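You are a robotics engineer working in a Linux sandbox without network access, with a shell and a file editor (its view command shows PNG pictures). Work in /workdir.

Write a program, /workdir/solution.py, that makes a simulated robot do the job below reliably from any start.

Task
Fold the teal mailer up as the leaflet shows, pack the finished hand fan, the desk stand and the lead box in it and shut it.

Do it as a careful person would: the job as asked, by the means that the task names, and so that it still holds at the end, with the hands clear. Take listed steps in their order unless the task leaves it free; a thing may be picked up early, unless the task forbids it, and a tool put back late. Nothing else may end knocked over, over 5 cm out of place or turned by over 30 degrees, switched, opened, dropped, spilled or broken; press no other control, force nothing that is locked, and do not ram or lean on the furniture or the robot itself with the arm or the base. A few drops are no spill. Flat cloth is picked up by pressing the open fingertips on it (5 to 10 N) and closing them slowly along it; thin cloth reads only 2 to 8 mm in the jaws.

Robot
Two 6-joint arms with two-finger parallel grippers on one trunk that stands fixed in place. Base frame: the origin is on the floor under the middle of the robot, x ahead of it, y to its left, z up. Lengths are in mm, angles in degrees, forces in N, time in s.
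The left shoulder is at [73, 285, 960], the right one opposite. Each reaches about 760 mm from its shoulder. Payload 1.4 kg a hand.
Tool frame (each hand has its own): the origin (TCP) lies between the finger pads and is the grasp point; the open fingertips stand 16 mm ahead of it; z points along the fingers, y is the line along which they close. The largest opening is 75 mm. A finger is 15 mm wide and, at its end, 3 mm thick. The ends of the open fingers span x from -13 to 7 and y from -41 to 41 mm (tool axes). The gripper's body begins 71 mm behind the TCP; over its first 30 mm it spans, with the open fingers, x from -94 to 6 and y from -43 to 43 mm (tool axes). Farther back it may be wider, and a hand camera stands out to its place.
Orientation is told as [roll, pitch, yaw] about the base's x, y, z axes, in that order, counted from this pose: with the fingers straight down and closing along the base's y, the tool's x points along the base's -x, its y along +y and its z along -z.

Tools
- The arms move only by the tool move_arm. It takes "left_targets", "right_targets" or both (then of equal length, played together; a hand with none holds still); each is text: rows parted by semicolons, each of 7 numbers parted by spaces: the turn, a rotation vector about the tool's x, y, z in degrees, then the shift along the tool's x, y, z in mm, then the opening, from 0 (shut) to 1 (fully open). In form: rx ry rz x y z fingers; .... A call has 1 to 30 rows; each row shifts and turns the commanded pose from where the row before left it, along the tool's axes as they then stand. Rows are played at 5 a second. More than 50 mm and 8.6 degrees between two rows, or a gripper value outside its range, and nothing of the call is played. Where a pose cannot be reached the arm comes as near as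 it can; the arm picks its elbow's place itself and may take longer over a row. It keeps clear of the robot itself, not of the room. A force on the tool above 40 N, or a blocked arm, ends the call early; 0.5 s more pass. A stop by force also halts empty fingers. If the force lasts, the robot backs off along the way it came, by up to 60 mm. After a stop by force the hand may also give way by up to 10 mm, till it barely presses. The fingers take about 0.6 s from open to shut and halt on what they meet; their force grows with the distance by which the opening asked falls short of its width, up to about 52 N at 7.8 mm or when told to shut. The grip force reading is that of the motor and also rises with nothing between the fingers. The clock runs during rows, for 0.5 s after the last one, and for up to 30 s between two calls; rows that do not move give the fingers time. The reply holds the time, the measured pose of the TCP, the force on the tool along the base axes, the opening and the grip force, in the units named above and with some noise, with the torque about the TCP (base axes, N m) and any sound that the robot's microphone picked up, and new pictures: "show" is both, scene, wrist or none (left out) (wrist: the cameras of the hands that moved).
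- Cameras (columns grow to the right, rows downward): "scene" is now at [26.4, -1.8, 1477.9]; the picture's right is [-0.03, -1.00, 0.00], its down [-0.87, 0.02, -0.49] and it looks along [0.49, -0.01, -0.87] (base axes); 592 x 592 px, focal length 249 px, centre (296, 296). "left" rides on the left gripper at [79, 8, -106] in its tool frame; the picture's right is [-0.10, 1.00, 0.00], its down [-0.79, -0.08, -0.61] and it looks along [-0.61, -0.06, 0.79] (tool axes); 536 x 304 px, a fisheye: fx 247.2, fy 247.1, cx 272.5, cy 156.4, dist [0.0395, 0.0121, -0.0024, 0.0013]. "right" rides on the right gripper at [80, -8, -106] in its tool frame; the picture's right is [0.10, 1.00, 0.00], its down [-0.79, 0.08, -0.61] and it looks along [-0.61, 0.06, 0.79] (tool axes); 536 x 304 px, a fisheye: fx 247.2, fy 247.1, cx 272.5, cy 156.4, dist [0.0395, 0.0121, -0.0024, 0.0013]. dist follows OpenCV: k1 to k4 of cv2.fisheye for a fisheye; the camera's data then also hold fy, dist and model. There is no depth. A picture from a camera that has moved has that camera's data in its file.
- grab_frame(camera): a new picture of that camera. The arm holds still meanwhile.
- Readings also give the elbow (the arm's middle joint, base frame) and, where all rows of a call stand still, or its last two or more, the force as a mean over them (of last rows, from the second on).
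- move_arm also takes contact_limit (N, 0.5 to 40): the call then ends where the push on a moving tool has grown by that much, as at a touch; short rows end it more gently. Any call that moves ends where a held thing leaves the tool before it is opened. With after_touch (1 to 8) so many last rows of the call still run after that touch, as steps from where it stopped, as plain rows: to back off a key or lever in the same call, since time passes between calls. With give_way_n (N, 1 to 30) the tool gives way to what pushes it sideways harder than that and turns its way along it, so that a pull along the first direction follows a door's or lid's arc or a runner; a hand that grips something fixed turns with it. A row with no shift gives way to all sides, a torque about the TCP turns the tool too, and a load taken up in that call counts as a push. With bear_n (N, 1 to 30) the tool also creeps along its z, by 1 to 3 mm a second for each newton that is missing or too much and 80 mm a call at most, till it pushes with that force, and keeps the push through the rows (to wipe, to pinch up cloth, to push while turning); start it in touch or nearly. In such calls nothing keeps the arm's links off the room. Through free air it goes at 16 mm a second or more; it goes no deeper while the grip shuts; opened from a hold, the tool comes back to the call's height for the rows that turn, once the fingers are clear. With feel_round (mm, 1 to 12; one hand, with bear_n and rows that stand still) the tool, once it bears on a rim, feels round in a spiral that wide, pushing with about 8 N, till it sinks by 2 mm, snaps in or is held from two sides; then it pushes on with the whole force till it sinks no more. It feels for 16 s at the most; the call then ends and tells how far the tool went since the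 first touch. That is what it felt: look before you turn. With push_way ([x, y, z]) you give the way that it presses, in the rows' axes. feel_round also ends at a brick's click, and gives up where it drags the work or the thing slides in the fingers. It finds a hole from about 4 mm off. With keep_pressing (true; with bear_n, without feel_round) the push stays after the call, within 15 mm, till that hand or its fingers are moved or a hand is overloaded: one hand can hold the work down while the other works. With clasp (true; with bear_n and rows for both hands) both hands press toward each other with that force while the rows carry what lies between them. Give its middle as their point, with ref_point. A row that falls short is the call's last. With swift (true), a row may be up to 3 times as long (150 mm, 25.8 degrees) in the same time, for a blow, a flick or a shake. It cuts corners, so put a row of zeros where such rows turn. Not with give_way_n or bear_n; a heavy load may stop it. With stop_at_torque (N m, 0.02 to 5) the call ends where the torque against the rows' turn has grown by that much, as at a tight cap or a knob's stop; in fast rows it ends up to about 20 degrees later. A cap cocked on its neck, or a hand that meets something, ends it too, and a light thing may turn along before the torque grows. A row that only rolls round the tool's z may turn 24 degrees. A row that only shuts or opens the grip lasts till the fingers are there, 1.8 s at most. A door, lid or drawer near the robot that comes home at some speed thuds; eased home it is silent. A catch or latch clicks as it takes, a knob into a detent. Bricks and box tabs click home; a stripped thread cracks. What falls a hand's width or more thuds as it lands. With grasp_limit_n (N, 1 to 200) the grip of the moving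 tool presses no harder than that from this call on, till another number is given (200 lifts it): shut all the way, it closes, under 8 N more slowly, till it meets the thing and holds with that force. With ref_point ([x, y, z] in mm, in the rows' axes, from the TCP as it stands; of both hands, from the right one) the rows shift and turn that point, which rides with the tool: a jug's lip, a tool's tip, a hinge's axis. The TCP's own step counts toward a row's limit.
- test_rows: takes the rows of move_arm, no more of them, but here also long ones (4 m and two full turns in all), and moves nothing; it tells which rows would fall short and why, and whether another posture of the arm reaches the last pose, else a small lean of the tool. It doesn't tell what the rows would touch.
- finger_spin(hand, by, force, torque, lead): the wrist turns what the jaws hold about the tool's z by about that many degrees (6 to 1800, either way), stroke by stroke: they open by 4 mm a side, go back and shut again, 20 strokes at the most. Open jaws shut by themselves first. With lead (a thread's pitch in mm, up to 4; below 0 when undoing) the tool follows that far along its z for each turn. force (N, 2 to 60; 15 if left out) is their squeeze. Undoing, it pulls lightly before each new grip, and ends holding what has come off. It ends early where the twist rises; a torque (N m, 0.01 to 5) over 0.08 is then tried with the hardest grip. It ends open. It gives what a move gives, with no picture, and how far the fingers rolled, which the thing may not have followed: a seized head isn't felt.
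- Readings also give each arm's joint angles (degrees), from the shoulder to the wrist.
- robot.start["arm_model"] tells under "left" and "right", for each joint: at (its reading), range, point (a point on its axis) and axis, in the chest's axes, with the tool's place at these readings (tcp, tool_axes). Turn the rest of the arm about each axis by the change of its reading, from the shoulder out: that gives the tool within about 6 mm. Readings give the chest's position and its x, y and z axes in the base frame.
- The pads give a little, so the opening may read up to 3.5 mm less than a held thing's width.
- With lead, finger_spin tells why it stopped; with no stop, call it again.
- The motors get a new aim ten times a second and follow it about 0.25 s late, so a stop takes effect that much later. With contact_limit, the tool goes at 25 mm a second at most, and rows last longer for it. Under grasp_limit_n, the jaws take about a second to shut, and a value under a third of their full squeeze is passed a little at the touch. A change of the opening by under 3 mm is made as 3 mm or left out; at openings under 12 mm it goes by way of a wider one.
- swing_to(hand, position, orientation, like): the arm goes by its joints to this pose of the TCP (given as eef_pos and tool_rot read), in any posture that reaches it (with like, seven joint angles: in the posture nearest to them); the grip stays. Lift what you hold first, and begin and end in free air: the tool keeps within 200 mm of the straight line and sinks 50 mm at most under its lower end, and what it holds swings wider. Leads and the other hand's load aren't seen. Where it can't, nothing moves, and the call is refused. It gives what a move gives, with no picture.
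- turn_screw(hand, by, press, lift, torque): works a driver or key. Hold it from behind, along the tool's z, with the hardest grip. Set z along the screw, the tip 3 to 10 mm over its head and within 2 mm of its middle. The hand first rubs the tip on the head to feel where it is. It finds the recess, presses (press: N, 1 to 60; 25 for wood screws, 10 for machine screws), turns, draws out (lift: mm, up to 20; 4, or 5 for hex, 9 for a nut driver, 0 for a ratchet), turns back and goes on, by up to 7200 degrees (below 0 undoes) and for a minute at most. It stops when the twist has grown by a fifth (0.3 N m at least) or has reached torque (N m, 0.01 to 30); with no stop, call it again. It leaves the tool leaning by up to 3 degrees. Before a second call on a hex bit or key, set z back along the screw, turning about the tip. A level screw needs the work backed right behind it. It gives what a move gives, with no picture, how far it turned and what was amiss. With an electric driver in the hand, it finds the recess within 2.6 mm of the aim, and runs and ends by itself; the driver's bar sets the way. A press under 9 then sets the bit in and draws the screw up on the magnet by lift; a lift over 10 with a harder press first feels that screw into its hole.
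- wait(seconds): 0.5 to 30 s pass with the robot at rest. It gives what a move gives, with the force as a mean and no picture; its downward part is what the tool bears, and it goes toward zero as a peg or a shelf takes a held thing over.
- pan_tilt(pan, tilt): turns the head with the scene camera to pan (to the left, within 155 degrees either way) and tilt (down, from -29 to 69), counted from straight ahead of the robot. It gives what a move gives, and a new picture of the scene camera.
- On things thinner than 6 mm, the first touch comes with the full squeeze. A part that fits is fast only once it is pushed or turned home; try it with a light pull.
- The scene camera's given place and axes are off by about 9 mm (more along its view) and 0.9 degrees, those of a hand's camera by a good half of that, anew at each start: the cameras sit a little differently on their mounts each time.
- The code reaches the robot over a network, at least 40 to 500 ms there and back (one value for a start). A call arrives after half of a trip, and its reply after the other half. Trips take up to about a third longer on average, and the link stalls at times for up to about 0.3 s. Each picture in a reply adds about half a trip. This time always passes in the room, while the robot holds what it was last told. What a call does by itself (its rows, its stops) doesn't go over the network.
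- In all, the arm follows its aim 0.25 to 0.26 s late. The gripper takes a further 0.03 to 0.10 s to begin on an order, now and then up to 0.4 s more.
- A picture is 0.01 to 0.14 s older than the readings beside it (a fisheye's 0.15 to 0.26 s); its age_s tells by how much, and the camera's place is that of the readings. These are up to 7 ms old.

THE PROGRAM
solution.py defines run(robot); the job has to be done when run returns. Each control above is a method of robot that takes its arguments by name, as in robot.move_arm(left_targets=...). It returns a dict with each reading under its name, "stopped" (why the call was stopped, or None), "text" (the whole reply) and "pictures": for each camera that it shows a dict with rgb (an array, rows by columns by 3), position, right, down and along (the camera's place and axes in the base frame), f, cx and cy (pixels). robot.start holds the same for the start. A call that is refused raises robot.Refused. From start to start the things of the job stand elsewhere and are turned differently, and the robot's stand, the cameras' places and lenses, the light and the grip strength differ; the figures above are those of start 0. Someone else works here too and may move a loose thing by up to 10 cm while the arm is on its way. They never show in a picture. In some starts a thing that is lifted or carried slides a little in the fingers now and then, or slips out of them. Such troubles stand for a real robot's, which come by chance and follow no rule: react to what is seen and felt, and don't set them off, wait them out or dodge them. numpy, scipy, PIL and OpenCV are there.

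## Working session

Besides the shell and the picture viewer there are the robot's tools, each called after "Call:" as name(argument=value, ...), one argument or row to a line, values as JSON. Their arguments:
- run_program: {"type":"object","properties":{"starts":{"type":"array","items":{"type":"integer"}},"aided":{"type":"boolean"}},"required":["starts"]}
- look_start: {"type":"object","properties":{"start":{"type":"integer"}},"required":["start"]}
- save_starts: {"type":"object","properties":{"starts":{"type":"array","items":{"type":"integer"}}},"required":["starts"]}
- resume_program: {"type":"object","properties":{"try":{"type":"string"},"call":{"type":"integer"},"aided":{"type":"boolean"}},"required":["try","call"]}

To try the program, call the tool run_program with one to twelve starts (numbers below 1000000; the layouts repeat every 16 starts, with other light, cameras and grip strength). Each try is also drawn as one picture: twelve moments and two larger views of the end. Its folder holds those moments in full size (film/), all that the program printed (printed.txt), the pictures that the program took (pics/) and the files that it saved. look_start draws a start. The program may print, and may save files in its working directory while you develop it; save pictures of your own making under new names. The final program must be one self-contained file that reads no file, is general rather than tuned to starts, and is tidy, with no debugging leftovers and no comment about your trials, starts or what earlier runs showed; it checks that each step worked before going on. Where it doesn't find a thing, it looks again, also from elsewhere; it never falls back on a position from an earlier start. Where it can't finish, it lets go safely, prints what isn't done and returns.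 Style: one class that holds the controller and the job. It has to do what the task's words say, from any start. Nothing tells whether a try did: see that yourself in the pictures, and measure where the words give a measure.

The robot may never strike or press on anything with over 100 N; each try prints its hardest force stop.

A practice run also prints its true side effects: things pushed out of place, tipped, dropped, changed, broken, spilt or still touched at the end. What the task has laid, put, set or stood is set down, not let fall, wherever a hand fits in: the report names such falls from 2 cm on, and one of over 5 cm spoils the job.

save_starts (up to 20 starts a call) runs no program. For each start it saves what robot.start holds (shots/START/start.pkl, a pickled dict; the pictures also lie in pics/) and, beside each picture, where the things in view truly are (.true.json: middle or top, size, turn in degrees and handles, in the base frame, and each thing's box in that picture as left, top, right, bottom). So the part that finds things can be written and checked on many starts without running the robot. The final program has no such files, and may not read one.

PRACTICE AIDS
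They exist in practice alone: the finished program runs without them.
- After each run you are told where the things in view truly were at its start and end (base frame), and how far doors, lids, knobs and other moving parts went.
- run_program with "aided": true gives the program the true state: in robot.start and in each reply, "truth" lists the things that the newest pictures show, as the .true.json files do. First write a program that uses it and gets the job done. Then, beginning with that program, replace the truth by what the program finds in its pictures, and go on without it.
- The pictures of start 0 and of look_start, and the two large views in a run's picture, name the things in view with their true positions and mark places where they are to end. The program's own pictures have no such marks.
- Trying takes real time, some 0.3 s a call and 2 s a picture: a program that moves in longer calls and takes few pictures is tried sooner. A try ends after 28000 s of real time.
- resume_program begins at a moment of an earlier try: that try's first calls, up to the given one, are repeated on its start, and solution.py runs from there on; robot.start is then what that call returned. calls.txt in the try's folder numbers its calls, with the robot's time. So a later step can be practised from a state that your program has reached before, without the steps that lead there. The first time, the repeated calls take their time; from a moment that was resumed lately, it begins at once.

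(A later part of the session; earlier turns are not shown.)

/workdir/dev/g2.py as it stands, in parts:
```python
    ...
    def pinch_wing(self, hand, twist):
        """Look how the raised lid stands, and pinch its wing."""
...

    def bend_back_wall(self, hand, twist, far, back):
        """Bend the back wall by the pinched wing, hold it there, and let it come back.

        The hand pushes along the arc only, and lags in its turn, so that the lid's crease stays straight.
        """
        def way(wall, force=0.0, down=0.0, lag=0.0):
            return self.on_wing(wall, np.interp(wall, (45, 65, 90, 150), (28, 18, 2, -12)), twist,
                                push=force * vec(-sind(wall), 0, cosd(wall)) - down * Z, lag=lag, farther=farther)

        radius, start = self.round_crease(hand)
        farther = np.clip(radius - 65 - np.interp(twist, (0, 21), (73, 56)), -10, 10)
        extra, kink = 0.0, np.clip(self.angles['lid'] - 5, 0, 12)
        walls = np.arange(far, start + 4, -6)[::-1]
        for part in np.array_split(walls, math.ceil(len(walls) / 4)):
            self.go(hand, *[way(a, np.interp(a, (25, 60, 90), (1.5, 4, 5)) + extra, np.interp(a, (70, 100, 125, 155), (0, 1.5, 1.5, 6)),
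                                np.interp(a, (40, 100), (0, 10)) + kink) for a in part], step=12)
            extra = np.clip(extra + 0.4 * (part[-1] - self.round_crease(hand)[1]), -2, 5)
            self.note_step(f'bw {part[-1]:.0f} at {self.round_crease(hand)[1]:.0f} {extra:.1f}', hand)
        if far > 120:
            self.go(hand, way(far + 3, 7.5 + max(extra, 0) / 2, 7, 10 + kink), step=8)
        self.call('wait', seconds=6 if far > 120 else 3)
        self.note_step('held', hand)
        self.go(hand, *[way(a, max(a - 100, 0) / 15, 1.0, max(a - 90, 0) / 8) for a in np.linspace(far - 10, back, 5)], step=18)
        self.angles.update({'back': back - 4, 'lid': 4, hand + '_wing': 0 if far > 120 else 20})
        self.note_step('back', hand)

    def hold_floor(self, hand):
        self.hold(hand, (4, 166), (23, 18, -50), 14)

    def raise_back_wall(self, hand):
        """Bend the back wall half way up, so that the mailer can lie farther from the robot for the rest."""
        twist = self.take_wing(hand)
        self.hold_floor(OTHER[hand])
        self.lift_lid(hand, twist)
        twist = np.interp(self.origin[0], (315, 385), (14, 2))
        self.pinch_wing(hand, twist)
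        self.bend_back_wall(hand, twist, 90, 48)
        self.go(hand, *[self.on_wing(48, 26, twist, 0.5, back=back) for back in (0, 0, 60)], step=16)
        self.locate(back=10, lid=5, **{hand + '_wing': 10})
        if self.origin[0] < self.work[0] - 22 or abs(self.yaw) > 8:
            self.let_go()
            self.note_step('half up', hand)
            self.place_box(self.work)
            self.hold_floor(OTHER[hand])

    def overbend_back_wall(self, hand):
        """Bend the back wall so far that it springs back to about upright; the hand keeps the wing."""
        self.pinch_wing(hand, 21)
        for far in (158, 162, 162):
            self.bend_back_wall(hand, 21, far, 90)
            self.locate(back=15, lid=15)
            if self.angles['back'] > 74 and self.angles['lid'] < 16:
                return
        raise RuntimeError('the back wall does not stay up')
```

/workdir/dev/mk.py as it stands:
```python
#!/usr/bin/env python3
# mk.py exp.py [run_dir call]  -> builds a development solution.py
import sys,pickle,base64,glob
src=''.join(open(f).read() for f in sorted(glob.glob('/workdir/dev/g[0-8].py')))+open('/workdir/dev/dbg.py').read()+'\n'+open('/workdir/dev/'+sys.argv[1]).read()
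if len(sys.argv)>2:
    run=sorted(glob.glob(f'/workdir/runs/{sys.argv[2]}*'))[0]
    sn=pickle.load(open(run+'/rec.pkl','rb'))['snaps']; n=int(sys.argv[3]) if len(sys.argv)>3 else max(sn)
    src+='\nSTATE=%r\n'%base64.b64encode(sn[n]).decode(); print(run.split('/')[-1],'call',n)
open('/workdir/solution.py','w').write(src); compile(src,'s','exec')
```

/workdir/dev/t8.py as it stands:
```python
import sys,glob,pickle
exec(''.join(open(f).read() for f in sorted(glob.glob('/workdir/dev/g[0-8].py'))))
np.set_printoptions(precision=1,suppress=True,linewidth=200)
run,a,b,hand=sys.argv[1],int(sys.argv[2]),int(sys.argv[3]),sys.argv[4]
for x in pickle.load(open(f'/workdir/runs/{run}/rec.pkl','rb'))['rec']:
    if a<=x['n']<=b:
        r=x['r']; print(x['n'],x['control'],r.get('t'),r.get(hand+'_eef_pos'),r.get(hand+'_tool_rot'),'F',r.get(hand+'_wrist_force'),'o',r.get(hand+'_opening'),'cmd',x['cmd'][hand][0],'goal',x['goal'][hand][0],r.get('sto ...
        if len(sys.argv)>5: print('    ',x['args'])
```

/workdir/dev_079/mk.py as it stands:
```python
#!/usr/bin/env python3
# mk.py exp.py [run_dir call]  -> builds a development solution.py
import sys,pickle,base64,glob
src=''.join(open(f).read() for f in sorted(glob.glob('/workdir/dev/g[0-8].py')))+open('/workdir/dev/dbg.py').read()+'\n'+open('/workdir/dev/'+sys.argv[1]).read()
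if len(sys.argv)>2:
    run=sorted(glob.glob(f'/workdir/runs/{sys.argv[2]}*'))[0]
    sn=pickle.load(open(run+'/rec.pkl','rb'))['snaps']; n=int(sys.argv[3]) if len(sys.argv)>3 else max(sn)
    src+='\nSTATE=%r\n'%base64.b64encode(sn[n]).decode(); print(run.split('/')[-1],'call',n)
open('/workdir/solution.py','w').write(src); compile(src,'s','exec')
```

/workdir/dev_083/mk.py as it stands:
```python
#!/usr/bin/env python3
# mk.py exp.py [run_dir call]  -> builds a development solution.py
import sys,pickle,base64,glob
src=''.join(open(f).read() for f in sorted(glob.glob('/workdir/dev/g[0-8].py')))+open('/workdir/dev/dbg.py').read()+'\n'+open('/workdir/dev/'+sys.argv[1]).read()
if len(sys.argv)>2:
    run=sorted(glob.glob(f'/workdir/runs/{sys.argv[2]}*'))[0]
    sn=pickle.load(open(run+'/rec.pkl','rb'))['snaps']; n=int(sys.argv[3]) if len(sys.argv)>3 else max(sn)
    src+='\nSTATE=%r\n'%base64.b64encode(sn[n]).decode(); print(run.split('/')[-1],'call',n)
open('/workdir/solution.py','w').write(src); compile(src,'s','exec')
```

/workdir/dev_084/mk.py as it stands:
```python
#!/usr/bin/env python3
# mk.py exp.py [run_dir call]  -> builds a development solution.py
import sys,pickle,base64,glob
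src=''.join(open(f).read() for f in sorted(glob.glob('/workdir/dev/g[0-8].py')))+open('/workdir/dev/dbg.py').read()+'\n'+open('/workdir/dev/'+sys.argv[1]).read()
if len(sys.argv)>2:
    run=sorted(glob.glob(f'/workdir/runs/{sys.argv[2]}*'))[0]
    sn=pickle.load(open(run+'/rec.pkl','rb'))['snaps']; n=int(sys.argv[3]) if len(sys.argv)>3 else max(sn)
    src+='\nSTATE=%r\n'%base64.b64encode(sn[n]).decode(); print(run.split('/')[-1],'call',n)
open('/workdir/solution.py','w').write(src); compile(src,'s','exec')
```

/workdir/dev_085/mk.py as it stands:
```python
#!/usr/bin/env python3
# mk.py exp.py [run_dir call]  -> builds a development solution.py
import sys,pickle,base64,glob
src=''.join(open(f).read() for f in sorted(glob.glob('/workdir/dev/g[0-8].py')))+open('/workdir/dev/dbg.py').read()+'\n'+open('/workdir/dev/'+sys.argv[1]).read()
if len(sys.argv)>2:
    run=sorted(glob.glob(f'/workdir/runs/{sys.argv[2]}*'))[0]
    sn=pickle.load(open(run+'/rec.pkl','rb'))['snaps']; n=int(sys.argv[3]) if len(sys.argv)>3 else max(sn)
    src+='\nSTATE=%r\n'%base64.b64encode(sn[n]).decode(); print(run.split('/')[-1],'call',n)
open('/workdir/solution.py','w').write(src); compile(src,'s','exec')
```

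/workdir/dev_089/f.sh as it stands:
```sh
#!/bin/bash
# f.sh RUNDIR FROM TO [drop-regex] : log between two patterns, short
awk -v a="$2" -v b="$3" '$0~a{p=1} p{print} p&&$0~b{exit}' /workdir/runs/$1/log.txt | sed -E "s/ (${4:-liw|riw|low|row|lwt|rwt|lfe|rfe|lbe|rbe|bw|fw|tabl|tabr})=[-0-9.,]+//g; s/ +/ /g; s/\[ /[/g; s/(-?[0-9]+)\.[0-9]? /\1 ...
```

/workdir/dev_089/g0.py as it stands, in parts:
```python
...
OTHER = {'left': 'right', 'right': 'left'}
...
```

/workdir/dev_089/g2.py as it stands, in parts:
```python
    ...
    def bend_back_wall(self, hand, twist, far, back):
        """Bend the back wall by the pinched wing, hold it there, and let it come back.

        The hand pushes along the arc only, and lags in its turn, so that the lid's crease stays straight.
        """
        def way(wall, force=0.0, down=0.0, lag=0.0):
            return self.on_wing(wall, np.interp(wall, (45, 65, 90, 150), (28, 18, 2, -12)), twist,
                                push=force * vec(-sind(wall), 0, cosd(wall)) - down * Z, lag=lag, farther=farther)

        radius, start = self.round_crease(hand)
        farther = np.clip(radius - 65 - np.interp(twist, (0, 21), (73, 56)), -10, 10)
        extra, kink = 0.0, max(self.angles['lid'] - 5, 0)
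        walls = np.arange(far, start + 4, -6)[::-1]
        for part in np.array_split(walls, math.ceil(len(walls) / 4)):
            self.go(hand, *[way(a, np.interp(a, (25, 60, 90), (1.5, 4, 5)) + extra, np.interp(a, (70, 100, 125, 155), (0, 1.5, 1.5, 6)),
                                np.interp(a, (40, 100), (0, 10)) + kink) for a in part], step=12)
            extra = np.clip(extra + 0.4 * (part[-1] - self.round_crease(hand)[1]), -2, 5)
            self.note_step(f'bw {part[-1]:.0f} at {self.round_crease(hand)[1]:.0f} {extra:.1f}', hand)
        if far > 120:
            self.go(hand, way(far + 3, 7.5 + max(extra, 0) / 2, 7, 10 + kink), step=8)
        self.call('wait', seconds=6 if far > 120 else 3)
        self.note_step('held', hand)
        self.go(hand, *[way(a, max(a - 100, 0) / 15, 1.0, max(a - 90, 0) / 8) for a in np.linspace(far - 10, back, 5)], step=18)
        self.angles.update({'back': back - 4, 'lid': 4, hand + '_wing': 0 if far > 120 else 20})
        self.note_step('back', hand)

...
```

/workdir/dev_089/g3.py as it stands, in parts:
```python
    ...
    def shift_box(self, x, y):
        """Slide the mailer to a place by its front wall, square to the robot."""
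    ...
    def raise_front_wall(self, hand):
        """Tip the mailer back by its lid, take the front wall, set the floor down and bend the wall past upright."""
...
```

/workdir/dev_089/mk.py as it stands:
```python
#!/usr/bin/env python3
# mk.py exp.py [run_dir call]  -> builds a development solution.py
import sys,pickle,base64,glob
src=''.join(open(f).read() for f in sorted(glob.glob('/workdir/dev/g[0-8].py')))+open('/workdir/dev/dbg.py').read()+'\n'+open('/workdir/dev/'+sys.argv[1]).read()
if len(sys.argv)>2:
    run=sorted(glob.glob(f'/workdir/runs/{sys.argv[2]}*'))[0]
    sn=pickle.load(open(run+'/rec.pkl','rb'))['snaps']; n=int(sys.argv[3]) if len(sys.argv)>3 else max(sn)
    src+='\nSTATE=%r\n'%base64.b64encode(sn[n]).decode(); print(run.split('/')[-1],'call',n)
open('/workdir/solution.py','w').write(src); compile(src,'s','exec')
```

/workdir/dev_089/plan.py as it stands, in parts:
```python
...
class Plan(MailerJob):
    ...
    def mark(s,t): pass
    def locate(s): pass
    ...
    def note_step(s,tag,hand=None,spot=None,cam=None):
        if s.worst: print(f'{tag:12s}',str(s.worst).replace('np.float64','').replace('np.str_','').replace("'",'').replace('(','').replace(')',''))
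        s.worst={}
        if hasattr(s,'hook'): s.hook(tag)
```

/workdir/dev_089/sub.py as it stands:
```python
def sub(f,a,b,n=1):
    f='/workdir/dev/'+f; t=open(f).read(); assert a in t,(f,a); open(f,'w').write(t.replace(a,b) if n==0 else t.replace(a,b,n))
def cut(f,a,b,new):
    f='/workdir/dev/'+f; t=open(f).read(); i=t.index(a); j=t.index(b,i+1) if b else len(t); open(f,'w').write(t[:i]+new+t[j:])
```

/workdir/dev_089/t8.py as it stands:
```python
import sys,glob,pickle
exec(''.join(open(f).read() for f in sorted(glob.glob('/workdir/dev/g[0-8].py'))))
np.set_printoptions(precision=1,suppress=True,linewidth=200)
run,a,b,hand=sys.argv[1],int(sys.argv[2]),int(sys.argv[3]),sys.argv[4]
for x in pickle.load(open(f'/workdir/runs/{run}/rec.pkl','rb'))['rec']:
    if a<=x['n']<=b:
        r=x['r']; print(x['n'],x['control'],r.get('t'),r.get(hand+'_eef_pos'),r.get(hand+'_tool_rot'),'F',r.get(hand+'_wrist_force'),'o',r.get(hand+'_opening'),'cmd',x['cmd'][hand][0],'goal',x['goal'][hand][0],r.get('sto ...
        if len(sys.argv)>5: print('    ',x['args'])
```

```bash
cd /workdir && sed -E 's/ +/ /g; s/\[ /[/g' runs/090_start36/log.txt | cut -c1-200
```

```text
 locate[211] d= [7.1 -3.1] 2.4 q 0.91 0.06 back=30+13 lid=59-15 | box 342 50 757 -12 7 bw=30 lbe=2 lfe=4 low=4 lwt=3 l=59 rwing=-9 
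[212] bw 90 at 86 1.5: r [70.8 -116.5 117.2] e=[8.9 -0. 1.4] r=2.5 F=[5.5 -3.2 1.5] o=2.0
[213] bw 114 at 124 -2.0: r [-6.7 -118.8 99.3] e=[-23.4 -2.3 -6.7] r=5.0 F=[3.3 -3.8 3.2] o=2.0
[214] bw 138 at 138 -2.0: r [-19.2 -120.7 71.2] e=[1.8 -4.4 -8. ] r=4.4 F=[4. 3.5 5.5] o=2.2
 # 215 right hand out of reach, row 6 (row 6: the arm would meet the robot's body; short by 6.0 mm and 2.0 degrees)
[216] bw 162 at 155 0.8: r [-28.4 -119.2 39.9] e=[16.8 -3. 1.2] r=8.4 F=[2.4 3.1 6.1] o=2.2
 # 217 right hand out of reach, row 3 (row 3: the arm would meet the robot's body; short by 11.0 mm and 4.0 degrees)
[218] held: r [-24.1 -117.4 31.3] e=[-1.1 -1.5 -3.8] r=1.1 F=[0.4 0.3 10.7] o=2.2
 # 219 right hand out of reach, row 1 (row 1: the arm would meet the robot's body; short by 20.0 mm and 7.0 degrees)
 # 220 right hand out of reach, row 1 (row 1: the arm would meet the robot's body; short by 20.0 mm and 6.0 degrees)
 # 221 right hand out of reach, row 1 (row 1: the arm would meet the robot's body; short by 26.0 mm and 6.0 degrees)
 # 222 right hand out of reach, row 1 (row 1: the arm would meet the robot's body; short by 25.0 mm and 7.0 degrees)
[223] back: r [43.5 -120.9 107.8] e=[-20. -4.4 -7.9] r=5.7 F=[-4.4 -2.7 0.7] o=2.0
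 locate[224] d= [9.4 -6.3] 3.1 q 0.81 0.07 back=9+23 lid=79-22 | box 300 74 768 -30 14 bw=9 lbe=12 lfe=12 lwing=-4 low=13 l=79 rwing=-22 row=-14 
[225] bw 84 at 83 0.4: r [78.7 -121.2 123.1] e=[4.9 -4.8 -0.9] r=2.0 F=[4.4 -2.3 0. ] o=2.0
[226] bw 108 at 107 0.8: r [26.5 -123.5 118.6] e=[1.6 -7. -0.1] r=1.9 F=[7.1 1.9 -1. ] o=2.0
 # 227 right hand out of reach, row 6 (row 6: the arm would meet the robot's body; short by 4.0 mm and 4.0 degrees)
[227] bw 126 at 119 3.5: r [-3. -119.6 114.5] e=[0. -0. 0.] r=0.0 F=[4.8 -8.8 5.8] o=2.2
 # 228 right hand out of reach, row 1 (row 1: the arm would meet the robot's body; short by 5.0 mm and 3.0 degrees)
 # 229 right hand out of reach, row 1 (row 1: the arm would meet the robot's body; short by 12.0 mm and 5.0 degrees)
 # 230 right hand out of reach, row 1 (row 1: the arm would meet the robot's body; short by 23.0 mm and 8.0 degrees)
 # 231 right hand out of reach, row 1 (row 1: the arm would meet the robot's body; short by 14.0 mm and 6.0 degrees)
 # 232 right hand out of reach, row 1 (row 1: the arm would meet the robot's body; short by 18.0 mm and 8.0 degrees)
 # 233 right hand out of reach, row 1 (row 1: the arm would meet the robot's body; short by 14.0 mm and 6.0 degrees)
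 # 234 right hand out of reach, row 1 (row 1: the arm would meet the robot's body; short by 16.0 mm and 7.0 degrees)
[234] bw 144 at 120 5.0: r [-3.4 -120.8 113.1] e=[-0. -0. -0.] r=0.0 F=[4.5 -9. 5.8] o=2.2
 # 235 right hand out of reach, row 1 (row 1: the arm would meet the robot's body; short by 27.0 mm and 6.0 degrees)
 # 236 right hand out of reach, row 1 (row 1: the arm would meet the robot's body; short by 30.0 mm and 8.0 degrees)
 # 237 right hand out of reach, row 1 (row 1: the arm would meet the robot's body; short by 23.0 mm and 7.0 degrees)
 # 238 right hand out of reach, row 1 (row 1: the arm would meet the robot's body; short by 17.0 mm and 6.0 degrees)
 # 239 right hand out of reach, row 4 (row 4: the arm would meet the robot's body; short by 5.0 mm and 2.0 degrees)
 # 240 right hand out of reach, row 1 (row 1: the arm would meet the robot's body; short by 10.0 mm and 3.0 degrees)
 # 241 right hand out of reach, row 1 (row 1: the arm would meet the robot's body; short by 17.0 mm and 6.0 degrees)
 # 242 right hand out of reach, row 1 (row 1: the arm would meet the robot's body; short by 12.0 mm and 5.0 degrees)
 # 243 right hand out of reach, row 1 (row 1: the arm would meet the robot's body; short by 15.0 mm and 6.0 degrees)
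[243] bw 162 at 124 5.0: r [33.7 -123.3 39.4] e=[0. 0. -0.] r=0.0 F=[5.3 -4.4 4.8] o=2.0
 # 244 right hand out of reach, row 1 (row 1: the arm would meet the robot's body; short by 33.0 mm and 7.0 degrees)
 # 245 right hand out of reach, row 1 (row 1: the arm would meet the robot's body; short by 32.0 mm and 6.0 degrees)
 # 246 right hand out of reach, row 1 (row 1: the arm would meet the robot's body; short by 27.0 mm and 5.0 degrees)
 # 247 right hand out of reach, row 1 (row 1: the arm would meet the robot's body; short by 26.0 mm and 4.0 degrees)
 # 248 right hand out of reach, row 1 (row 1: the arm would meet the robot's body; short by 50.0 mm and 7.0 degrees)
 # 249 right hand out of reach, row 1 (row 1: the arm would meet the robot's body; short by 42.0 mm and 7.0 degrees)
 # 250 right hand out of reach, row 1 (row 1: the arm would meet the robot's body; short by 40.0 mm and 8.0 degrees)
 # 251 right hand out of reach, row 1 (row 1: the arm would meet the robot's body; short by 17.0 mm and 4.0 degrees)
 # 252 right hand out of reach, row 1 (row 1: the arm would meet the robot's body; short by 17.0 mm and 5.0 degrees)
 # 253 right hand out of reach, row 1 (row 1: the arm would meet the robot's body; short by 16.0 mm and 6.0 degrees)
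 # 254 right hand out of reach, row 1 (row 1: the arm would meet the robot's body; short by 15.0 mm and 7.0 degrees)
 # 255 right hand out of reach, row 1 (row 1: the arm would meet the robot's body; short by 17.0 mm and 8.0 degrees)
[256] held: r [33.8 -123.3 38.9] e=[-0. 0.1 -0.3] r=0.0 F=[4.5 -4.2 4.5] o=2.0
 # 257 right hand out of reach, row 1 (row 1: the arm would meet the robot's body; short by 26.0 mm and 6.0 degrees)
 # 258 right hand out of reach, row 1 (row 1: the arm would meet the robot's body; short by 36.0 mm and 6.0 degrees)
 # 259 right hand out of reach, row 1 (row 1: the arm would meet the robot's body; short by 17.0 mm and 5.0 degrees)
 # 260 right hand out of reach, row 1 (row 1: the arm would meet the robot's body; short by 5.0 mm and 5.0 degrees)
 # 261 right hand out of reach, row 1 (row 1: the arm would meet the robot's body; short by 12.0 mm and 7.0 degrees)
 # 262 right hand out of reach, row 1 (row 1: the arm would meet the robot's body; short by 14.0 mm and 6.0 degrees)
 # 263 right hand out of reach, row 5 (row 5: the arm would meet the robot's body; short by 4.0 mm and 1.0 degrees)
 # 264 right hand out of reach, row 1 (row 1: the arm would meet the robot's body; short by 20.0 mm and 4.0 degrees)
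 # 265 right hand out of reach, row 1 (row 1: the arm would meet the robot's body; short by 19.0 mm and 6.0 degrees)
 # 266 right hand out of reach, row 2 (row 2: the arm would meet the robot's body; short by 12.0 mm and 5.0 degrees)
[267] back: r [57.3 -128.7 113.5] e=[-6.2 -12.2 -11.1] r=6.8 F=[-1.9 0.5 -1.6] o=2.0
 locate[268] d= [7.7 -1.5] 2.2 q 0.7 0.05 back=32+3 lid=52-4 | box 273 90 761 -42 8 bw=32 lfe=3 lwing=-4 low=4 lwt=4 l=52 rwing=-13 
== MARK back wall call 268 t 455.2
BAD back wall: back wall 32.0
[270] tipped: r [151.3 -117.4 71.8] e=[-0.8 -2.3 -6.5] r=4.1 F=[-3.5 -0.4 0.8] o=2.0
 locate[271] d= [15.8 -14.2] 3.8 q 0.91 0.08 floor=31+0 back=19+28 | box 376 72 808 -7 31 bw=19 lbe=5 low=3 l=44 rwing=11 
[274] front pinch: l [-57. 58.1 103.5] e=[13.6 -3.4 12.7] r=3.4 F=[0.3 -0.7 0.1] o=2.5
 locate[277] d= [7.2 -4.2] 1.6 q 0.7 0.04 back=16+30 right_wing=2+32 | box 381 88 757 -5 7 bw=16 fw=86 lbe=5 lfe=-7 low=6 
[277] down: l [-68.8 46.7 19.7] e=[-1. 10.6 -15.8] r=4.4 F=[-0.8 -1.3 1.9] o=2.0
[280] fw 90: l [-72.1 55.9 11.6] e=[-3.7 9.2 -8.2] r=3.0 F=[1.3 0.5 1.2] o=2.0
 locate[283] d= [2.9 -2.6] 0.8 q 0.66 0.04 | box 373 60 750 -1 4 bw=16 fw=86 lfe=-2 low=2 
[285 493s] end: l [-68.6 47.9 9.8] e=[2.2 3.6 -2.9] r=1.7 F=[-0.1 -1.9 9.9] o=2.0 | box 369 65 743 -2 1 bw=16 fw=86 
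== MARK end call 285 t 493.4
```

```bash
cd /workdir && cat > /tmp/e.py <<'E'
exec(open('/workdir/dev/sub.py').read())
sub('g2.py',"extra, kink = 0.0, np.clip(self.angles['lid'] - 5, 0, 12)","extra, kink = 0.0, max(self.angles['lid'] - 5, 0)")
sub('g2.py',"(23, 18, -50), 14)","(23, 18, -50), 15)")
cut('g2.py',"    def overbend_back_wall",None,'''    def overbend_back_wall(self, hand):
        """Bend the back wall so far that it springs back to about upright; the hand keeps the wing.

        Where the lid's crease has given way instead, the next bend takes that out, and a last one evens the lid.
        """
        for far in (158, 162, 162, 162):
            kinked = self.angles['lid'] > 22
            self.bend_back_wall(hand, 21, far, 90)
            self.locate(back=15, lid=15)
            if self.angles['back'] > 74 and self.angles['lid'] < 16:
                if kinked:
                    self.bend_back_wall(hand, 21, 135, 90)
                return
        raise RuntimeError('the back wall does not stay up')

''')
sub('g2.py','''            self.hold_floor(OTHER[hand])

    def overbend''','''            self.hold_floor(OTHER[hand])
        self.pinch_wing(hand, 21)

    def overbend''')
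E
python3 /tmp/e.py; tail -32 dev/g2.py; head -5 dev/g3.py
cat > dev/e50.py <<'E'
def exp(s):
    h=s.first
    if s.reading['t']<330:
        s.hold_floor(OTHER[h]); s.pinch_wing(h,21)
    else:
        s.angles.update({'back':86,'lid':4,h+'_wing':0}); s.locate(back=15,lid=15)
    s.overbend_back_wall(h)
    s.mark('back wall'); s.raise_front_wall(OTHER[h]); s.shift_box(*s.work[:2]-(10,0)); s.note_step('end','left')
E
python3 dev/mk.py e50.py 089_start36 210
```

```text
    def raise_back_wall(self, hand):
        """Bend the back wall half way up, so that the mailer can lie farther from the robot for the rest."""
        twist = self.take_wing(hand)
        self.hold_floor(OTHER[hand])
        self.lift_lid(hand, twist)
        twist = np.interp(self.origin[0], (315, 385), (14, 2))
        self.pinch_wing(hand, twist)
        self.bend_back_wall(hand, twist, 90, 48)
        self.go(hand, *[self.on_wing(48, 26, twist, 0.5, back=back) for back in (0, 0, 60)], step=16)
        self.locate(back=10, lid=5, **{hand + '_wing': 10})
        if self.origin[0] < self.work[0] - 22 or abs(self.yaw) > 8:
            self.let_go()
            self.note_step('half up', hand)
            self.place_box(self.work)
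            self.hold_floor(OTHER[hand])
        self.pinch_wing(hand, 21)

    def overbend_back_wall(self, hand):
        """Bend the back wall so far that it springs back to about upright; the hand keeps the wing.

        Where the lid's crease has given way instead, the next bend takes that out, and a last one evens the lid.
        """
        for far in (158, 162, 162, 162):
            kinked = self.angles['lid'] > 22
            self.bend_back_wall(hand, 21, far, 90)
            self.locate(back=15, lid=15)
            if self.angles['back'] > 74 and self.angles['lid'] < 16:
                if kinked:
                    self.bend_back_wall(hand, 21, 135, 90)
                return
        raise RuntimeError('the back wall does not stay up')

    def note_grip(self, hand, hinged=True):
        """Note how the hand lies on the front wall, or on a fixed wall, while the floor is on the table."""
        p, R = self.pose(hand)
        R = self.axes().T @ R
        normal = R[:, 1] * np.sign(R[0, 1])
089_start36 call 210
```

Call:
resume_program(
  try="089_start36",
  call=210,
  aided=true,
)

```text
start 36: the program ran to its end; ended at 451 s after 34 calls; force stops 0; side effects: fan box front is still touched; picture: runs/091_start36/film.png
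truly, at the start (base frame, mm): teal mailer middle [324.0, 43.0, 741.0], turned -94.0 degrees; finished hand fan middle [546.0, 307.0, 762.0], turned 34.0 degrees; teal mailer inside top [328.0, 43.0, 743.0], turned -94.0 degrees; desk stand middle [421.0, -282.0, 753.0], turned 1.0 degrees; lead box middle [651.0, -131.0, 751.0], turned -96.0 degrees; teal mailer left outer wall middle [333.0, 189.0, 741.0], turned to 0.0 degrees (shut 90.0, open 0.0); teal mailer left wall top middle [335.0, 225.0, 741.0], turned to 0.0 degrees (shut 90.0, open 0.0); teal mailer left inner wall middle [338.0, 260.0, 741.0], turned to 0.0 degrees (shut 90.0, open 0.0); teal mailer left back ear middle [428.0, 176.0, 741.0], turned to 0.0 degrees (shut 90.0, open 0.0); teal mailer left front ear middle [238.0, 188.0, 741.0], turned to -0.0 degrees (shut 90.0, open 0.0); teal mailer right wall top middle [312.0, -138.0, 741.0], turned to 0.0 degrees (shut 90.0, open 0.0); teal mailer right outer wall middle [315.0, -102.0, 741.0], turned to 0.0 degrees (shut 90.0, open 0.0); teal mailer right inner wall middle [310.0, -173.0, 741.0], turned to 0.0 degrees (shut 90.0, open 0.0); teal mailer right front ear middle [220.0, -89.0, 741.0], turned to -0.0 degrees (shut 90.0, open 0.0); teal mailer back wall middle [420.0, 37.0, 741.0], turned to -0.0 degrees (shut 90.0, open 0.0); teal mailer right back ear middle [410.0, -101.0, 741.0], turned to 0.0 degrees (shut 90.0, open 0.0)
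truly, at the end (base frame, mm): teal mailer middle [382.0, 47.0, 741.0], turned -88.0 degrees; finished hand fan middle [523.0, 396.0, 762.0], turned -90.0 degrees; teal mailer inside top [386.0, 48.0, 743.0], turned -88.0 degrees; desk stand middle [514.0, -317.0, 753.0], turned -1.0 degrees; lead box middle [515.0, -238.0, 751.0], turned 0.0 degrees; teal mailer front wall middle [316.0, 45.0, 774.0], turned to 86.3 degrees (shut 90.0, open 0.0); teal mailer left front ear middle [311.0, 183.0, 773.0], turned to 1.2 degrees (shut 90.0, open 0.0); teal mailer left outer wall middle [376.0, 193.0, 742.0], turned to 0.3 degrees (shut 90.0, open 0.0); teal mailer left wall top middle [375.0, 229.0, 742.0], turned to 1.1 degrees (shut 90.0, open 0.0); teal mailer back wall middle [452.0, 50.0, 774.0], turned to 78.5 degrees (shut 90.0, open 0.0); teal mailer left back ear middle [454.0, 188.0, 771.0], turned to -16.2 degrees (shut 90.0, open 0.0); teal mailer left inner wall middle [373.0, 264.0, 743.0], turned to -0.0 degrees (shut 90.0, open 0.0); teal mailer right lid wing middle [486.0, -75.0, 865.0], turned to 3.4 degrees (shut 90.0, open 0.0); teal mailer left lid wing middle [477.0, 178.0, 864.0], turned to 0.2 degrees (shut 90.0, open 0.0); teal mailer lid middle [482.0, 51.0, 863.0], turned to -10.1 degrees (shut 90.0, open 0.0); teal mailer right inner wall middle [391.0, -170.0, 742.0], turned to -0.0 degrees (shut 90.0, open 0.0)
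truly, parts that move: teal mailer left outer wall turns from 90 (shut) to 0 (open) degrees: 0 at the start, -6 to 4.4 on the way, 0.3 at the end; teal mailer left wall top turns from 90 (shut) to 0 (open) degrees: 0 at the start, 0 to 5 on the way, 1.1 at the end; teal mailer left inner wall turns from 90 (shut) to 0 (open) degrees: 0 at the start, 0 to 0 on the way, -0 at the end; teal mailer left back ear turns from 90 (shut) to 0 (open) degrees: 0 at the start, -64.3 to 2 on the way, -16.2 at the end; teal mailer left front ear turns from 90 (shut) to 0 (open) degrees: -0 at the start, -0 to 3.9 on the way, 1.2 at the end; teal mailer right wall top turns from 90 (shut) to 0 (open) degrees: 0 at the start, 0 to 0.6 on the way, 0.5 at the end; teal mailer right outer wall turns from 90 (shut) to 0 (open) degrees: 0 at the start, 0 to 1.8 on the way, 0.3 at the end; teal mailer right inner wall turns from 90 (shut) to 0 (open) degrees: 0 at the start, 0 to 0 on the way, -0 at the end
```

```bash
cd /workdir && sed -E 's/ +/ /g; s/\[ /[/g' runs/091_start36/log.txt | cut -c1-170; python3 dev/mk.py e50.py 089_start36 187
```

```text
 locate[211] d= [7. -3.] 2.5 q 0.91 0.06 back=30+11 lid=59-12 | box 342 50 757 -12 7 bw=30 lbe=2 lfe=4 low=4 lwt=3 l=59 rwing=-9 
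[212] bw 92 at 90 0.8: r [61.2 -121.7 109.3] e=[5. -5.2 -7.5] r=1.0 F=[5.1 -3.7 1.4] o=2.0
[213] bw 116 at 119 -0.3: r [3.5 -121.5 103.9] e=[-7.7 -5. -1.3] r=2.7 F=[3. -6.9 3.1] o=2.0
[214] bw 140 at 143 -1.3: r [-49.1 -112. 81.9] e=[-23.1 4.3 5.1] r=6.8 F=[2.4 4.2 10.7] o=2.2
[215] bw 158 at 151 1.6: r [-74.1 -104.2 73.9] e=[-29.3 11.9 27.8] r=11.8 F=[-3.4 -4.7 23.7] o=2.2
[217] held: r [-85.4 -103.8 58.1] e=[-38.4 12.4 17.8] r=11.6 F=[-3.1 6.4 14.4] o=2.0
 # 218 right hand out of reach, row 4 (row 4: the arm would meet the robot's body; short by 15.0 mm and 7.0 degrees)
 # 219 right hand out of reach, row 1 (row 1: the arm would meet the robot's body; short by 21.0 mm and 8.0 degrees)
 # 220 right hand out of reach, row 1 (row 1: the arm would meet the robot's body; short by 17.0 mm and 8.0 degrees)
[221] back: r [51.3 -114.5 118.4] e=[-12.2 2. 2.7] r=4.2 F=[-2.1 -3.7 2.9] o=2.0
 locate[222] d= [2.9 -1.5] 0.8 q 0.89 0.07 back=85+9 lid=2-13 | box 336 52 748 -16 3 bw=85 lbe=-32 lfe=3 low=3 rbe=-32 rwing=-8 
[223] bw 111 at 122 -2.0: r [-3.4 -117.7 104.9] e=[-25.4 -1.3 -5.8] r=6.0 F=[2.6 2.8 -0.6] o=2.0
[224] bw 135 at 139 -2.0: r [-36.8 -115. 85.7] e=[-18.9 1.3 0.3] r=5.6 F=[1.7 3.6 0.1] o=2.0
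[226] held: r [-48.7 -119.9 63.5] e=[-26.7 -3.6 -17.6] r=13.6 F=[-5.3 2.1 8. ] o=2.0
[227] back: r [53.2 -115.7 120. ] e=[-10.3 0.8 1.6] r=3.6 F=[-2.9 -3.1 3.6] o=2.0
== MARK back wall call 227 t 415.6
[229] tipped: r [155.1 -108. 87. ] e=[3. 7.1 8.7] r=3.8 F=[-2.1 0.1 2.3] o=2.0
 locate[230] d= [2.4 0.9] -0.9 q 0.91 0.04 floor=24+0 back=73-9 | box 380 52 769 3 24 bw=73 lbe=-11 l=-16 rbe=-6 rwing=26 
[233] front pinch: l [-69.8 52.8 89. ] e=[9.5 -8.7 13.5] r=3.2 F=[-0.5 -0.6 0.6] o=2.0
 locate[236] d= [1.8 -0.7] -1.1 q 0.72 0.04 back=78-7 right_wing=3+8 | box 379 54 743 2 1 bw=78 fw=88 lbe=-16 l=-11 rwing=3 
[236] down: l [-66.3 58.7 27.7] e=[2.9 -0.8 -7.7] r=1.4 F=[-0.9 1.2 3.2] o=2.0
[239] fw 90: l [-71.8 57.4 24.7] e=[-6.1 -1.3 -3.1] r=1.3 F=[1.2 1.1 1.2] o=2.0
 locate[242] d= [0.7 0.7] -0.4 q 0.71 0.04 | box 382 47 741 2 0 bw=78 fw=86 lbe=-16 l=-10 rwing=3 
[244 451s] end: l [-70.6 59.1 25. ] e=[-0.6 -0.1 0.4] r=0.7 F=[-3.3 4.4 14.7] o=2.0 | box 382 47 741 2 0 bw=78 fw=86 lbe=-16 l=-10 rwing=3 
== MARK end call 244 t 450.9
089_start36 call 187
```

Call:
resume_program(
  try="089_start36",
  call=187,
  aided=true,
)

```text
start 36: the program ran to its end; ended at 403 s after 39 calls; force stops 0; side effects: fan box front is still touched; picture: runs/092_start36/film.png
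truly, at the start (base frame, mm): teal mailer middle [324.0, 43.0, 741.0], turned -94.0 degrees; finished hand fan middle [546.0, 307.0, 762.0], turned 34.0 degrees; teal mailer inside top [328.0, 43.0, 743.0], turned -94.0 degrees; desk stand middle [421.0, -282.0, 753.0], turned 1.0 degrees; lead box middle [651.0, -131.0, 751.0], turned -96.0 degrees; teal mailer left outer wall middle [333.0, 189.0, 741.0], turned to 0.0 degrees (shut 90.0, open 0.0); teal mailer left wall top middle [335.0, 225.0, 741.0], turned to 0.0 degrees (shut 90.0, open 0.0); teal mailer left inner wall middle [338.0, 260.0, 741.0], turned to 0.0 degrees (shut 90.0, open 0.0); teal mailer left back ear middle [428.0, 176.0, 741.0], turned to 0.0 degrees (shut 90.0, open 0.0); teal mailer left front ear middle [238.0, 188.0, 741.0], turned to -0.0 degrees (shut 90.0, open 0.0); teal mailer right wall top middle [312.0, -138.0, 741.0], turned to 0.0 degrees (shut 90.0, open 0.0); teal mailer right outer wall middle [315.0, -102.0, 741.0], turned to 0.0 degrees (shut 90.0, open 0.0); teal mailer right inner wall middle [310.0, -173.0, 741.0], turned to 0.0 degrees (shut 90.0, open 0.0); teal mailer right front ear middle [220.0, -89.0, 741.0], turned to -0.0 degrees (shut 90.0, open 0.0); teal mailer back wall middle [420.0, 37.0, 741.0], turned to -0.0 degrees (shut 90.0, open 0.0); teal mailer right back ear middle [410.0, -101.0, 741.0], turned to 0.0 degrees (shut 90.0, open 0.0)
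truly, at the end (base frame, mm): teal mailer middle [374.0, 48.0, 742.0], turned -89.0 degrees; finished hand fan middle [523.0, 396.0, 762.0], turned -90.0 degrees; teal mailer inside top [378.0, 48.0, 743.0], turned -89.0 degrees; desk stand middle [514.0, -317.0, 753.0], turned -1.0 degrees; lead box middle [515.0, -238.0, 751.0], turned 0.0 degrees; teal mailer front wall middle [309.0, 47.0, 774.0], turned to 87.9 degrees (shut 90.0, open 0.0); teal mailer left front ear middle [307.0, 185.0, 773.0], turned to 1.2 degrees (shut 90.0, open 0.0); teal mailer left outer wall middle [372.0, 194.0, 742.0], turned to 0.5 degrees (shut 90.0, open 0.0); teal mailer left wall top middle [371.0, 230.0, 742.0], turned to 1.1 degrees (shut 90.0, open 0.0); teal mailer back wall middle [447.0, 49.0, 773.0], turned to 74.5 degrees (shut 90.0, open 0.0); teal mailer left back ear middle [449.0, 188.0, 770.0], turned to -8.9 degrees (shut 90.0, open 0.0); teal mailer left inner wall middle [371.0, 265.0, 743.0], turned to 0.1 degrees (shut 90.0, open 0.0); teal mailer lid middle [465.0, 49.0, 866.0], turned to 6.6 degrees (shut 90.0, open 0.0); teal mailer right lid wing middle [466.0, -77.0, 867.0], turned to 3.4 degrees (shut 90.0, open 0.0); teal mailer left lid wing middle [463.0, 176.0, 867.0], turned to 0.2 degrees (shut 90.0, open 0.0); teal mailer right front ear middle [312.0, -92.0, 773.0], turned to 0.0 degrees (shut 90.0, open 0.0)
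truly, parts that move: teal mailer left outer wall turns from 90 (shut) to 0 (open) degrees: 0 at the start, -0.1 to 3.7 on the way, 0.5 at the end; teal mailer left wall top turns from 90 (shut) to 0 (open) degrees: 0 at the start, 0 to 1.7 on the way, 1.1 at the end; teal mailer left inner wall turns from 90 (shut) to 0 (open) degrees: 0 at the start, 0 to 0.1 on the way, 0.1 at the end; teal mailer left back ear turns from 90 (shut) to 0 (open) degrees: 0 at the start, -37.5 to 1.5 on the way, -8.9 at the end; teal mailer left front ear turns from 90 (shut) to 0 (open) degrees: -0 at the start, -0 to 3.5 on the way, 1.2 at the end; teal mailer right wall top turns from 90 (shut) to 0 (open) degrees: 0 at the start, 0 to 0.6 on the way, 0.6 at the end; teal mailer right outer wall turns from 90 (shut) to 0 (open) degrees: 0 at the start, 0 to 0 on the way, 0 at the end; teal mailer right inner wall turns from 90 (shut) to 0 (open) degrees: 0 at the start, 0 to 0 on the way, -0 at the end
```

```bash
cd /workdir && sed -E 's/ +/ /g; s/\[ /[/g' runs/092_start36/log.txt | cut -c1-170; python3 dev/t8.py 092_start36 190 208 left | cut -c1-110
```

```text
 locate[194] d= [2.7 -0.9] -0.7 q 0.89 0.04 back=25+1 lid=10-5 right_wing=11+9 | box 376 45 742 1 0 bw=25 rwing=11 
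[199] wing again: r [163.7 -114.4 62.7] e=[-0.6 1.2 2. ] r=7.9 F=[-4.2 -1.2 2.5] o=2.0
[200] bw 56 at 61 -1.9: r [127. -113.1 106.3] e=[3. 2.3 5.3] r=1.3 F=[5.7 -1.4 -1.2] o=2.0
[201] bw 80 at 79 -1.5: r [88. -118.6 117.6] e=[6.5 -2.2 1.3] r=1.3 F=[4. -0.5 1.5] o=2.0
[202] bw 104 at 102 -0.8: r [37.5 -122.6 118.3] e=[2.1 -6.1 4. ] r=2.2 F=[2.3 -4.1 3.9] o=2.0
[203] bw 122 at 116 1.7: r [8.4 -119.7 114.2] e=[5.5 -3.2 13.5] r=2.5 F=[0.8 -4.8 11.4] o=2.0
[204] bw 140 at 139 2.2: r [-40. -112.6 90.2] e=[-15.8 3.7 12.4] r=6.9 F=[-6.7 -12. 16.5] o=2.2
[205] bw 158 at 155 3.3: r [-66. -111.1 58. ] e=[-22.7 5.1 10.6] r=7.8 F=[-6. -6.2 16.8] o=2.2
[207] held: r [-68.9 -109.4 54.5] e=[-23.3 6.8 12.8] r=7.9 F=[-5. -4.4 16.5] o=2.2
[208] back: r [60.3 -113.3 131. ] e=[-3.2 3.2 13.2] r=4.3 F=[-3.7 -1. 2.8] o=2.0
 locate[209] d= [4.4 -0.3] 1.2 q 0.9 0.05 back=25+51 lid=10+3 | box 365 45 748 -4 3 lbe=-17 low=2 l=10 rbe=-17 rwing=-4 
== MARK back wall call 209 t 367.6
[211] tipped: r [156.5 -117.8 80.2] e=[4.4 -2.7 2. ] r=1.7 F=[-4.2 -0.6 0.1] o=2.0
 locate[212] d= [5. -2.5] 0.6 q 0.92 0.05 floor=42+1 back=71+4 | box 366 38 791 4 42 bw=71 lbe=-3 l=5 rbe=-12 rwing=26 
[215] front pinch: l [-46.7 57.7 119.6] e=[4.8 -3.8 4.8] r=1.5 F=[-2.5 0.9 1.5] o=2.0
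 locate[218] d= [0.4 0.1] -0.8 q 0.68 0.04 back=74+3 right_wing=3+1 | box 351 53 742 4 0 bw=74 fw=89 lbe=-9 l=6 rwing=3 
[218] down: l [-65.3 46.5 28.6] e=[-1.9 5.5 -6.9] r=1.4 F=[-2. -0.3 1.3] o=2.0
[221] fw 90: l [-69. 48. 27.6] e=[-4. 1.6 -1. ] r=1.2 F=[1.1 -1.8 1.7] o=2.0
 locate[224] d= [1.5 -0.2] -0.6 q 0.69 0.04 | box 374 48 741 1 0 bw=74 fw=88 lbe=-9 l=7 rwing=3 
[226 403s] end: l [-67.7 48.5 27.6] e=[-2.3 1.6 -0.6] r=0.8 F=[0.2 -0.5 12.3] o=2.0 | box 374 48 742 1 0 bw=74 fw=88 lbe=-9 l=7 rwing=3 
== MARK end call 226 t 402.7
190 move_arm 326.9 [376.7, 217.1, 757.8] [-25.8, 6.0, 47.5] F [0.1, 0.7, 0.8] o 0.0 cmd [373.5 215.2 750.8] go
191 move_arm 329.1 [376.5, 217.3, 749.4] [-26.1, 5.5, 47.6] F [-2.0, 2.9, 10.6] o 0.0 cmd [364.3 219.8 731.1] 
192 move_arm 330.8 [375.6, 217.9, 748.4] [-26.3, 6.0, 47.7] F [-3.9, 4.0, 23.2] o 0.0 cmd [337.2 232.9 709. ] 
193 move_arm 333.8 [375.6, 217.8, 748.3] [-26.4, 6.0, 47.7] F [-4.3, 4.3, 23.7] o 0.0 cmd [337.2 232.9 709. ] 
194 grab_frame None None None F None o None cmd [337.2 232.9 709. ] goal [374.2 216.9 757. ] None
195 move_arm 336.6 [375.7, 217.8, 748.3] [-26.6, 6.1, 47.7] F [-4.0, 4.2, 22.1] o 0.0 cmd [337.2 232.9 709. ] 
196 move_arm 338.4 [375.7, 217.8, 748.3] [-26.6, 6.1, 47.7] F [-3.7, 3.6, 22.5] o 0.0 cmd [337.2 232.9 709. ] 
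197 move_arm 339.6 [375.7, 217.8, 748.3] [-26.7, 6.1, 47.7] F [-4.2, 3.7, 21.6] o 0.0 cmd [337.2 232.9 709. ] 
198 move_arm 340.5 [375.7, 217.7, 748.3] [-26.7, 6.1, 47.7] F [-3.0, 4.0, 22.8] o 0.0 cmd [337.2 232.9 709. ] 
199 move_arm 342.1 [375.8, 217.7, 748.2] [-26.7, 6.1, 47.7] F [-3.8, 3.7, 22.6] o 0.0 cmd [337.2 232.9 709. ] 
200 move_arm 344.7 [375.7, 216.3, 748.3] [-27.0, 6.3, 47.5] F [-4.1, 3.4, 19.6] o 0.0 cmd [337.2 232.9 709. ] 
201 move_arm 346.9 [375.8, 214.5, 748.2] [-27.2, 6.3, 47.2] F [-3.3, 2.3, 19.4] o 0.0 cmd [337.2 232.9 709. ] 
202 move_arm 349.5 [376.1, 214.6, 748.1] [-27.2, 6.2, 47.2] F [-3.3, 2.2, 18.9] o 0.0 cmd [337.2 232.9 709. ] 
203 move_arm 351.5 [376.2, 214.6, 748.0] [-27.2, 6.2, 47.2] F [-3.5, 1.5, 19.3] o 0.0 cmd [337.2 232.9 709. ] 
204 move_arm 353.5 [377.4, 216.3, 747.6] [-27.3, 5.9, 47.5] F [-2.2, 3.7, 19.6] o 0.0 cmd [337.2 232.9 709. ] 
205 move_arm 355.7 [377.7, 216.5, 747.6] [-27.4, 5.9, 47.5] F [-4.6, 3.8, 20.6] o 0.0 cmd [337.2 232.9 709. ] 
206 move_arm 356.9 [377.8, 216.5, 747.6] [-27.4, 5.8, 47.5] F [-3.3, 3.0, 20.3] o 0.0 cmd [337.2 232.9 709. ] 
207 wait 363.6 [377.8, 216.5, 747.6] [-27.4, 5.8, 47.5] F [-3.5, 3.9, 20.7] o 0.0 cmd [337.2 232.9 709. ] goal
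208 move_arm 367.6 [378.1, 216.6, 747.7] [-27.4, 5.9, 47.5] F [-3.5, 1.4, 20.8] o 0.0 cmd [337.2 232.9 709. ] 
```

```bash
cd /workdir && cat > /tmp/e.py <<'E'
exec(open('/workdir/dev/sub.py').read())
sub('g2.py',"def bend_back_wall(self, hand, twist, far, back):","def bend_back_wall(self, hand, twist, far, back, kink):")
sub('g2.py',"The hand pushes along the arc only, and lags in its turn, so that the lid's crease stays straight.","The hand pushes along the arc only, and lags in its turn, so that the lid's crease stays straight;\n        it lags by so much more as that crease is kinked.")
sub('g2.py',"extra, kink = 0.0, max(self.angles['lid'] - 5, 0)\n        walls = np.arange(far, start + 4, -6)[::-1]","extra, walls = 0.0, np.arange(far, start + 4, -6)[::-1]")
sub('g2.py',"self.bend_back_wall(hand, twist, 90, 48)","self.bend_back_wall(hand, twist, 90, 48, max(self.angles['lid'] - 5, 0))")
sub('g2.py',"""            kinked = self.angles['lid'] > 22
            self.bend_back_wall(hand, 21, far, 90)
""","""            kink = max(self.angles['lid'] - 5, 0)
            self.bend_back_wall(hand, 21, far, 90, kink)
""")
sub('g2.py',"""                if kinked:
                    self.bend_back_wall(hand, 21, 135, 90)""","""                if kink > 18:
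                    self.bend_back_wall(hand, 21, 135, 90, -12)""")
sub('g2.py','''                return
        raise RuntimeError('the back wall does not stay up')

''','''                return
        raise RuntimeError('the back wall does not stay up')
''')
E
python3 /tmp/e.py; tail -3 dev/g2.py; head -3 dev/g3.py
W=150 dev/f.sh 089_start34 "MARK fold_walls" "MARK fold_sides" xx
```

```text
                    self.bend_back_wall(hand, 21, 135, 90, -12)
                return
        raise RuntimeError('the back wall does not stay up')
    def note_grip(self, hand, hinged=True):
        """Note how the hand lies on the front wall, or on a fixed wall, while the floor is on the table."""
        p, R = self.pose(hand)
== MARK fold_walls call 212 t 426.1
[214] ear 1 135: l [33 80 39 ] e=[4 -2 7 ] F=[-1 1 2] o=0.0
[215] ear 1 153: l [44 75 34] e=[4 2 2] F=[-2 0 1] o=0.0
[216] ear 1 161: l [49 73 35] e=[6 2 3] F=[-1 2 1] o=0.0
[217] ear 1: l [49 73 35] e=[6 2 3] F=[-2 1 1] o=0.0
[218] ear left: l [0 183 96 ] e=[0 -1 1 ] F=[-0 -0 -1] o=0.0
[220] ear -1 152: l [-33 83 42] e=[-4 0 -2] F=[-0 2 0 ] o=0.0
[221] ear -1 164: l [-39 80 42] e=[-8 0 -2] F=[-1 2 0] o=0.0
[222] ear -1: l [-40 80 42] e=[-8 0 -2] F=[0 3 0] o=0.0
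[223] ear left: l [-0 187 92 ] e=[-0 2 -3 ] F=[2 -0 -0] o=0.0
 grip says [370 -44 ] -0.2
 locate[226] d= [-0 -0] -0 q 0.72 0.04 back=74+1 lid=1+2 left_wing=4-3 | box 376 -43 -1 0 bw=74 fw=70 lfe=100 lwing=4 rbe=-9 
[230] wing again: l [92 115 115] e=[0 -1 0] F=[-2 -0 2] o=2.1
[232] dress: l [47 116 117] e=[3 -0 1] F=[4 2 1] o=2.1
 locate[235] d= [-0 -1] -0 q 0.74 0.05 back=88+0 lid=3+1 | box 376 -43 -1 0 bw=88 fw=69 lfe=100 l=3 rbe=-9 
[235] dressed: l [-2 278 121] e=[-2 -1 1] F=[0 0 1] o=0.0
[238] under: l [-39 229 9] e=[-4 1 -2] F=[1 0 -1] o=0.0
[239] lowered: l [-34 224 21] e=[0 2 -0] F=[1 2 -1] o=0.0
[240] 65: l [-28 143 108] e=[-6 0 -1] F=[-0 1 -2] o=0.0
 grip says [386 -46 ] -2.9
[243] 90: l [-33 92 92] e=[-12 -1 -1] F=[-3 2 2] o=38.0
[244] over: l [-30 96 71 ] e=[-7 -5 -6] F=[-2 0 1] o=74.9
[245] astride: l [-31 107 55] e=[-8 3 -0] F=[0 -3 4] o=71.0
 # 246 stopped in row 7 (left hand): the held thing left the tool; 
[247] closing: l [-26 108 26 ] e=[1 -1 0] F=[-0 -0 0] o=16.1
[248] squeezed: l [-28 112 25] e=[-6 2 1] F=[-0 -1 4] o=8.3
 # 250 heard: click, click
[250] pressed 13 2: l [-27 114 10] e=[-5 4 -15] F=[1 -3 12] o=9.6
[251] relaxed: l [-29 113 10] e=[-2 -1 0] F=[-0 -0 7] o=8.6
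== MARK first side call 251 t 517.7
 grip says [385 -46 ] -2.3
[253] handed over: l [-24 111 10] e=[3 -2 -0] F=[-0 -0 8] o=8.3
[255] ear 1 130: r [28 -82 35] e=[0 0 3] F=[-1 -1 1] o=0.0
[256] ear 1 156: r [46 -75 38] e=[7 -2 6] F=[-2 -2 3] o=0.0
[257] ear 1 158: r [47 -73 36] e=[6 -1 4] F=[-2 -1 1] o=0.0
[258] ear 1: r [44 -73 33] e=[3 -1 1] F=[-2 -0 0] o=0.0
[259] ear left: r [-2 -183 96] e=[-2 1 1] F=[0 0 -1] o=0.0
[261] ear -1 148: r [-28 -80 44] e=[0 2 -0] F=[-0 -1 -0] o=0.0
[262] ear -1 167: r [-40 -74 44] e=[-6 2 -0] F=[-1 -0 0] o=0.0
[263] ear -1: r [-41 -74 44] e=[-7 3 -0] F=[-0 -1 0] o=0.0
[264] ear left: r [-3 -189 93 ] e=[-3 -4 -2 ] F=[-0 0 -1] o=0.0
[267] under: r [-37 -229 9] e=[-2 -1 -2] F=[1 -1 -1] o=0.0
[268] lowered: r [-31 -226 17] e=[3 -4 -4] F=[0 -3 -1] o=0.0
[269] 65: r [-21 -143 109 ] e=[0 -0 -1] F=[1 -1 -0] o=0.0
 grip says [387 -44 ] -1.8
[272] 90: r [-28 -91 93] e=[-7 3 -0] F=[-2 -1 1] o=38.0
[273] over: r [-29 -96 71] e=[-5 5 -6] F=[-3 -1 1] o=74.9
[274] astride: r [-30 -109 51] e=[-7 -4 -4] F=[-1 2 3] o=71.0
[275] closing: r [-24 -106 26] e=[-2 1 2] F=[0 1 5] o=16.4
[276] squeezed: r [-24 -108 26] e=[-2 1 2] F=[1 2 5] o=8.3
 # 278 heard: click, click
[278] pressed 13 2: r [-24 -111 21] e=[-2 -1 -5 ] F=[0 3 17] o=9.4
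[279] relaxed: r [-24 -108 23] e=[-0 2 2] F=[-1 -0 9] o=8.6
 grip says [389 -43 ] -1.3
 locate[284] d= [1 -1] 0 q 0.92 0.04 | box 388 -42 -2 0 lbe=90 liw=97 low=90 lwt=82 rbe=90 rfe=90 riw=99 row=90 rwt=80 tabl=106.0,0 tabr=105.9,0.7
[284] sides left: l [-38 276 127] e=[-4 -1 -2] F=[-2 0 0] o=74.9
== MARK fold_sides call 284 t 595.4
```

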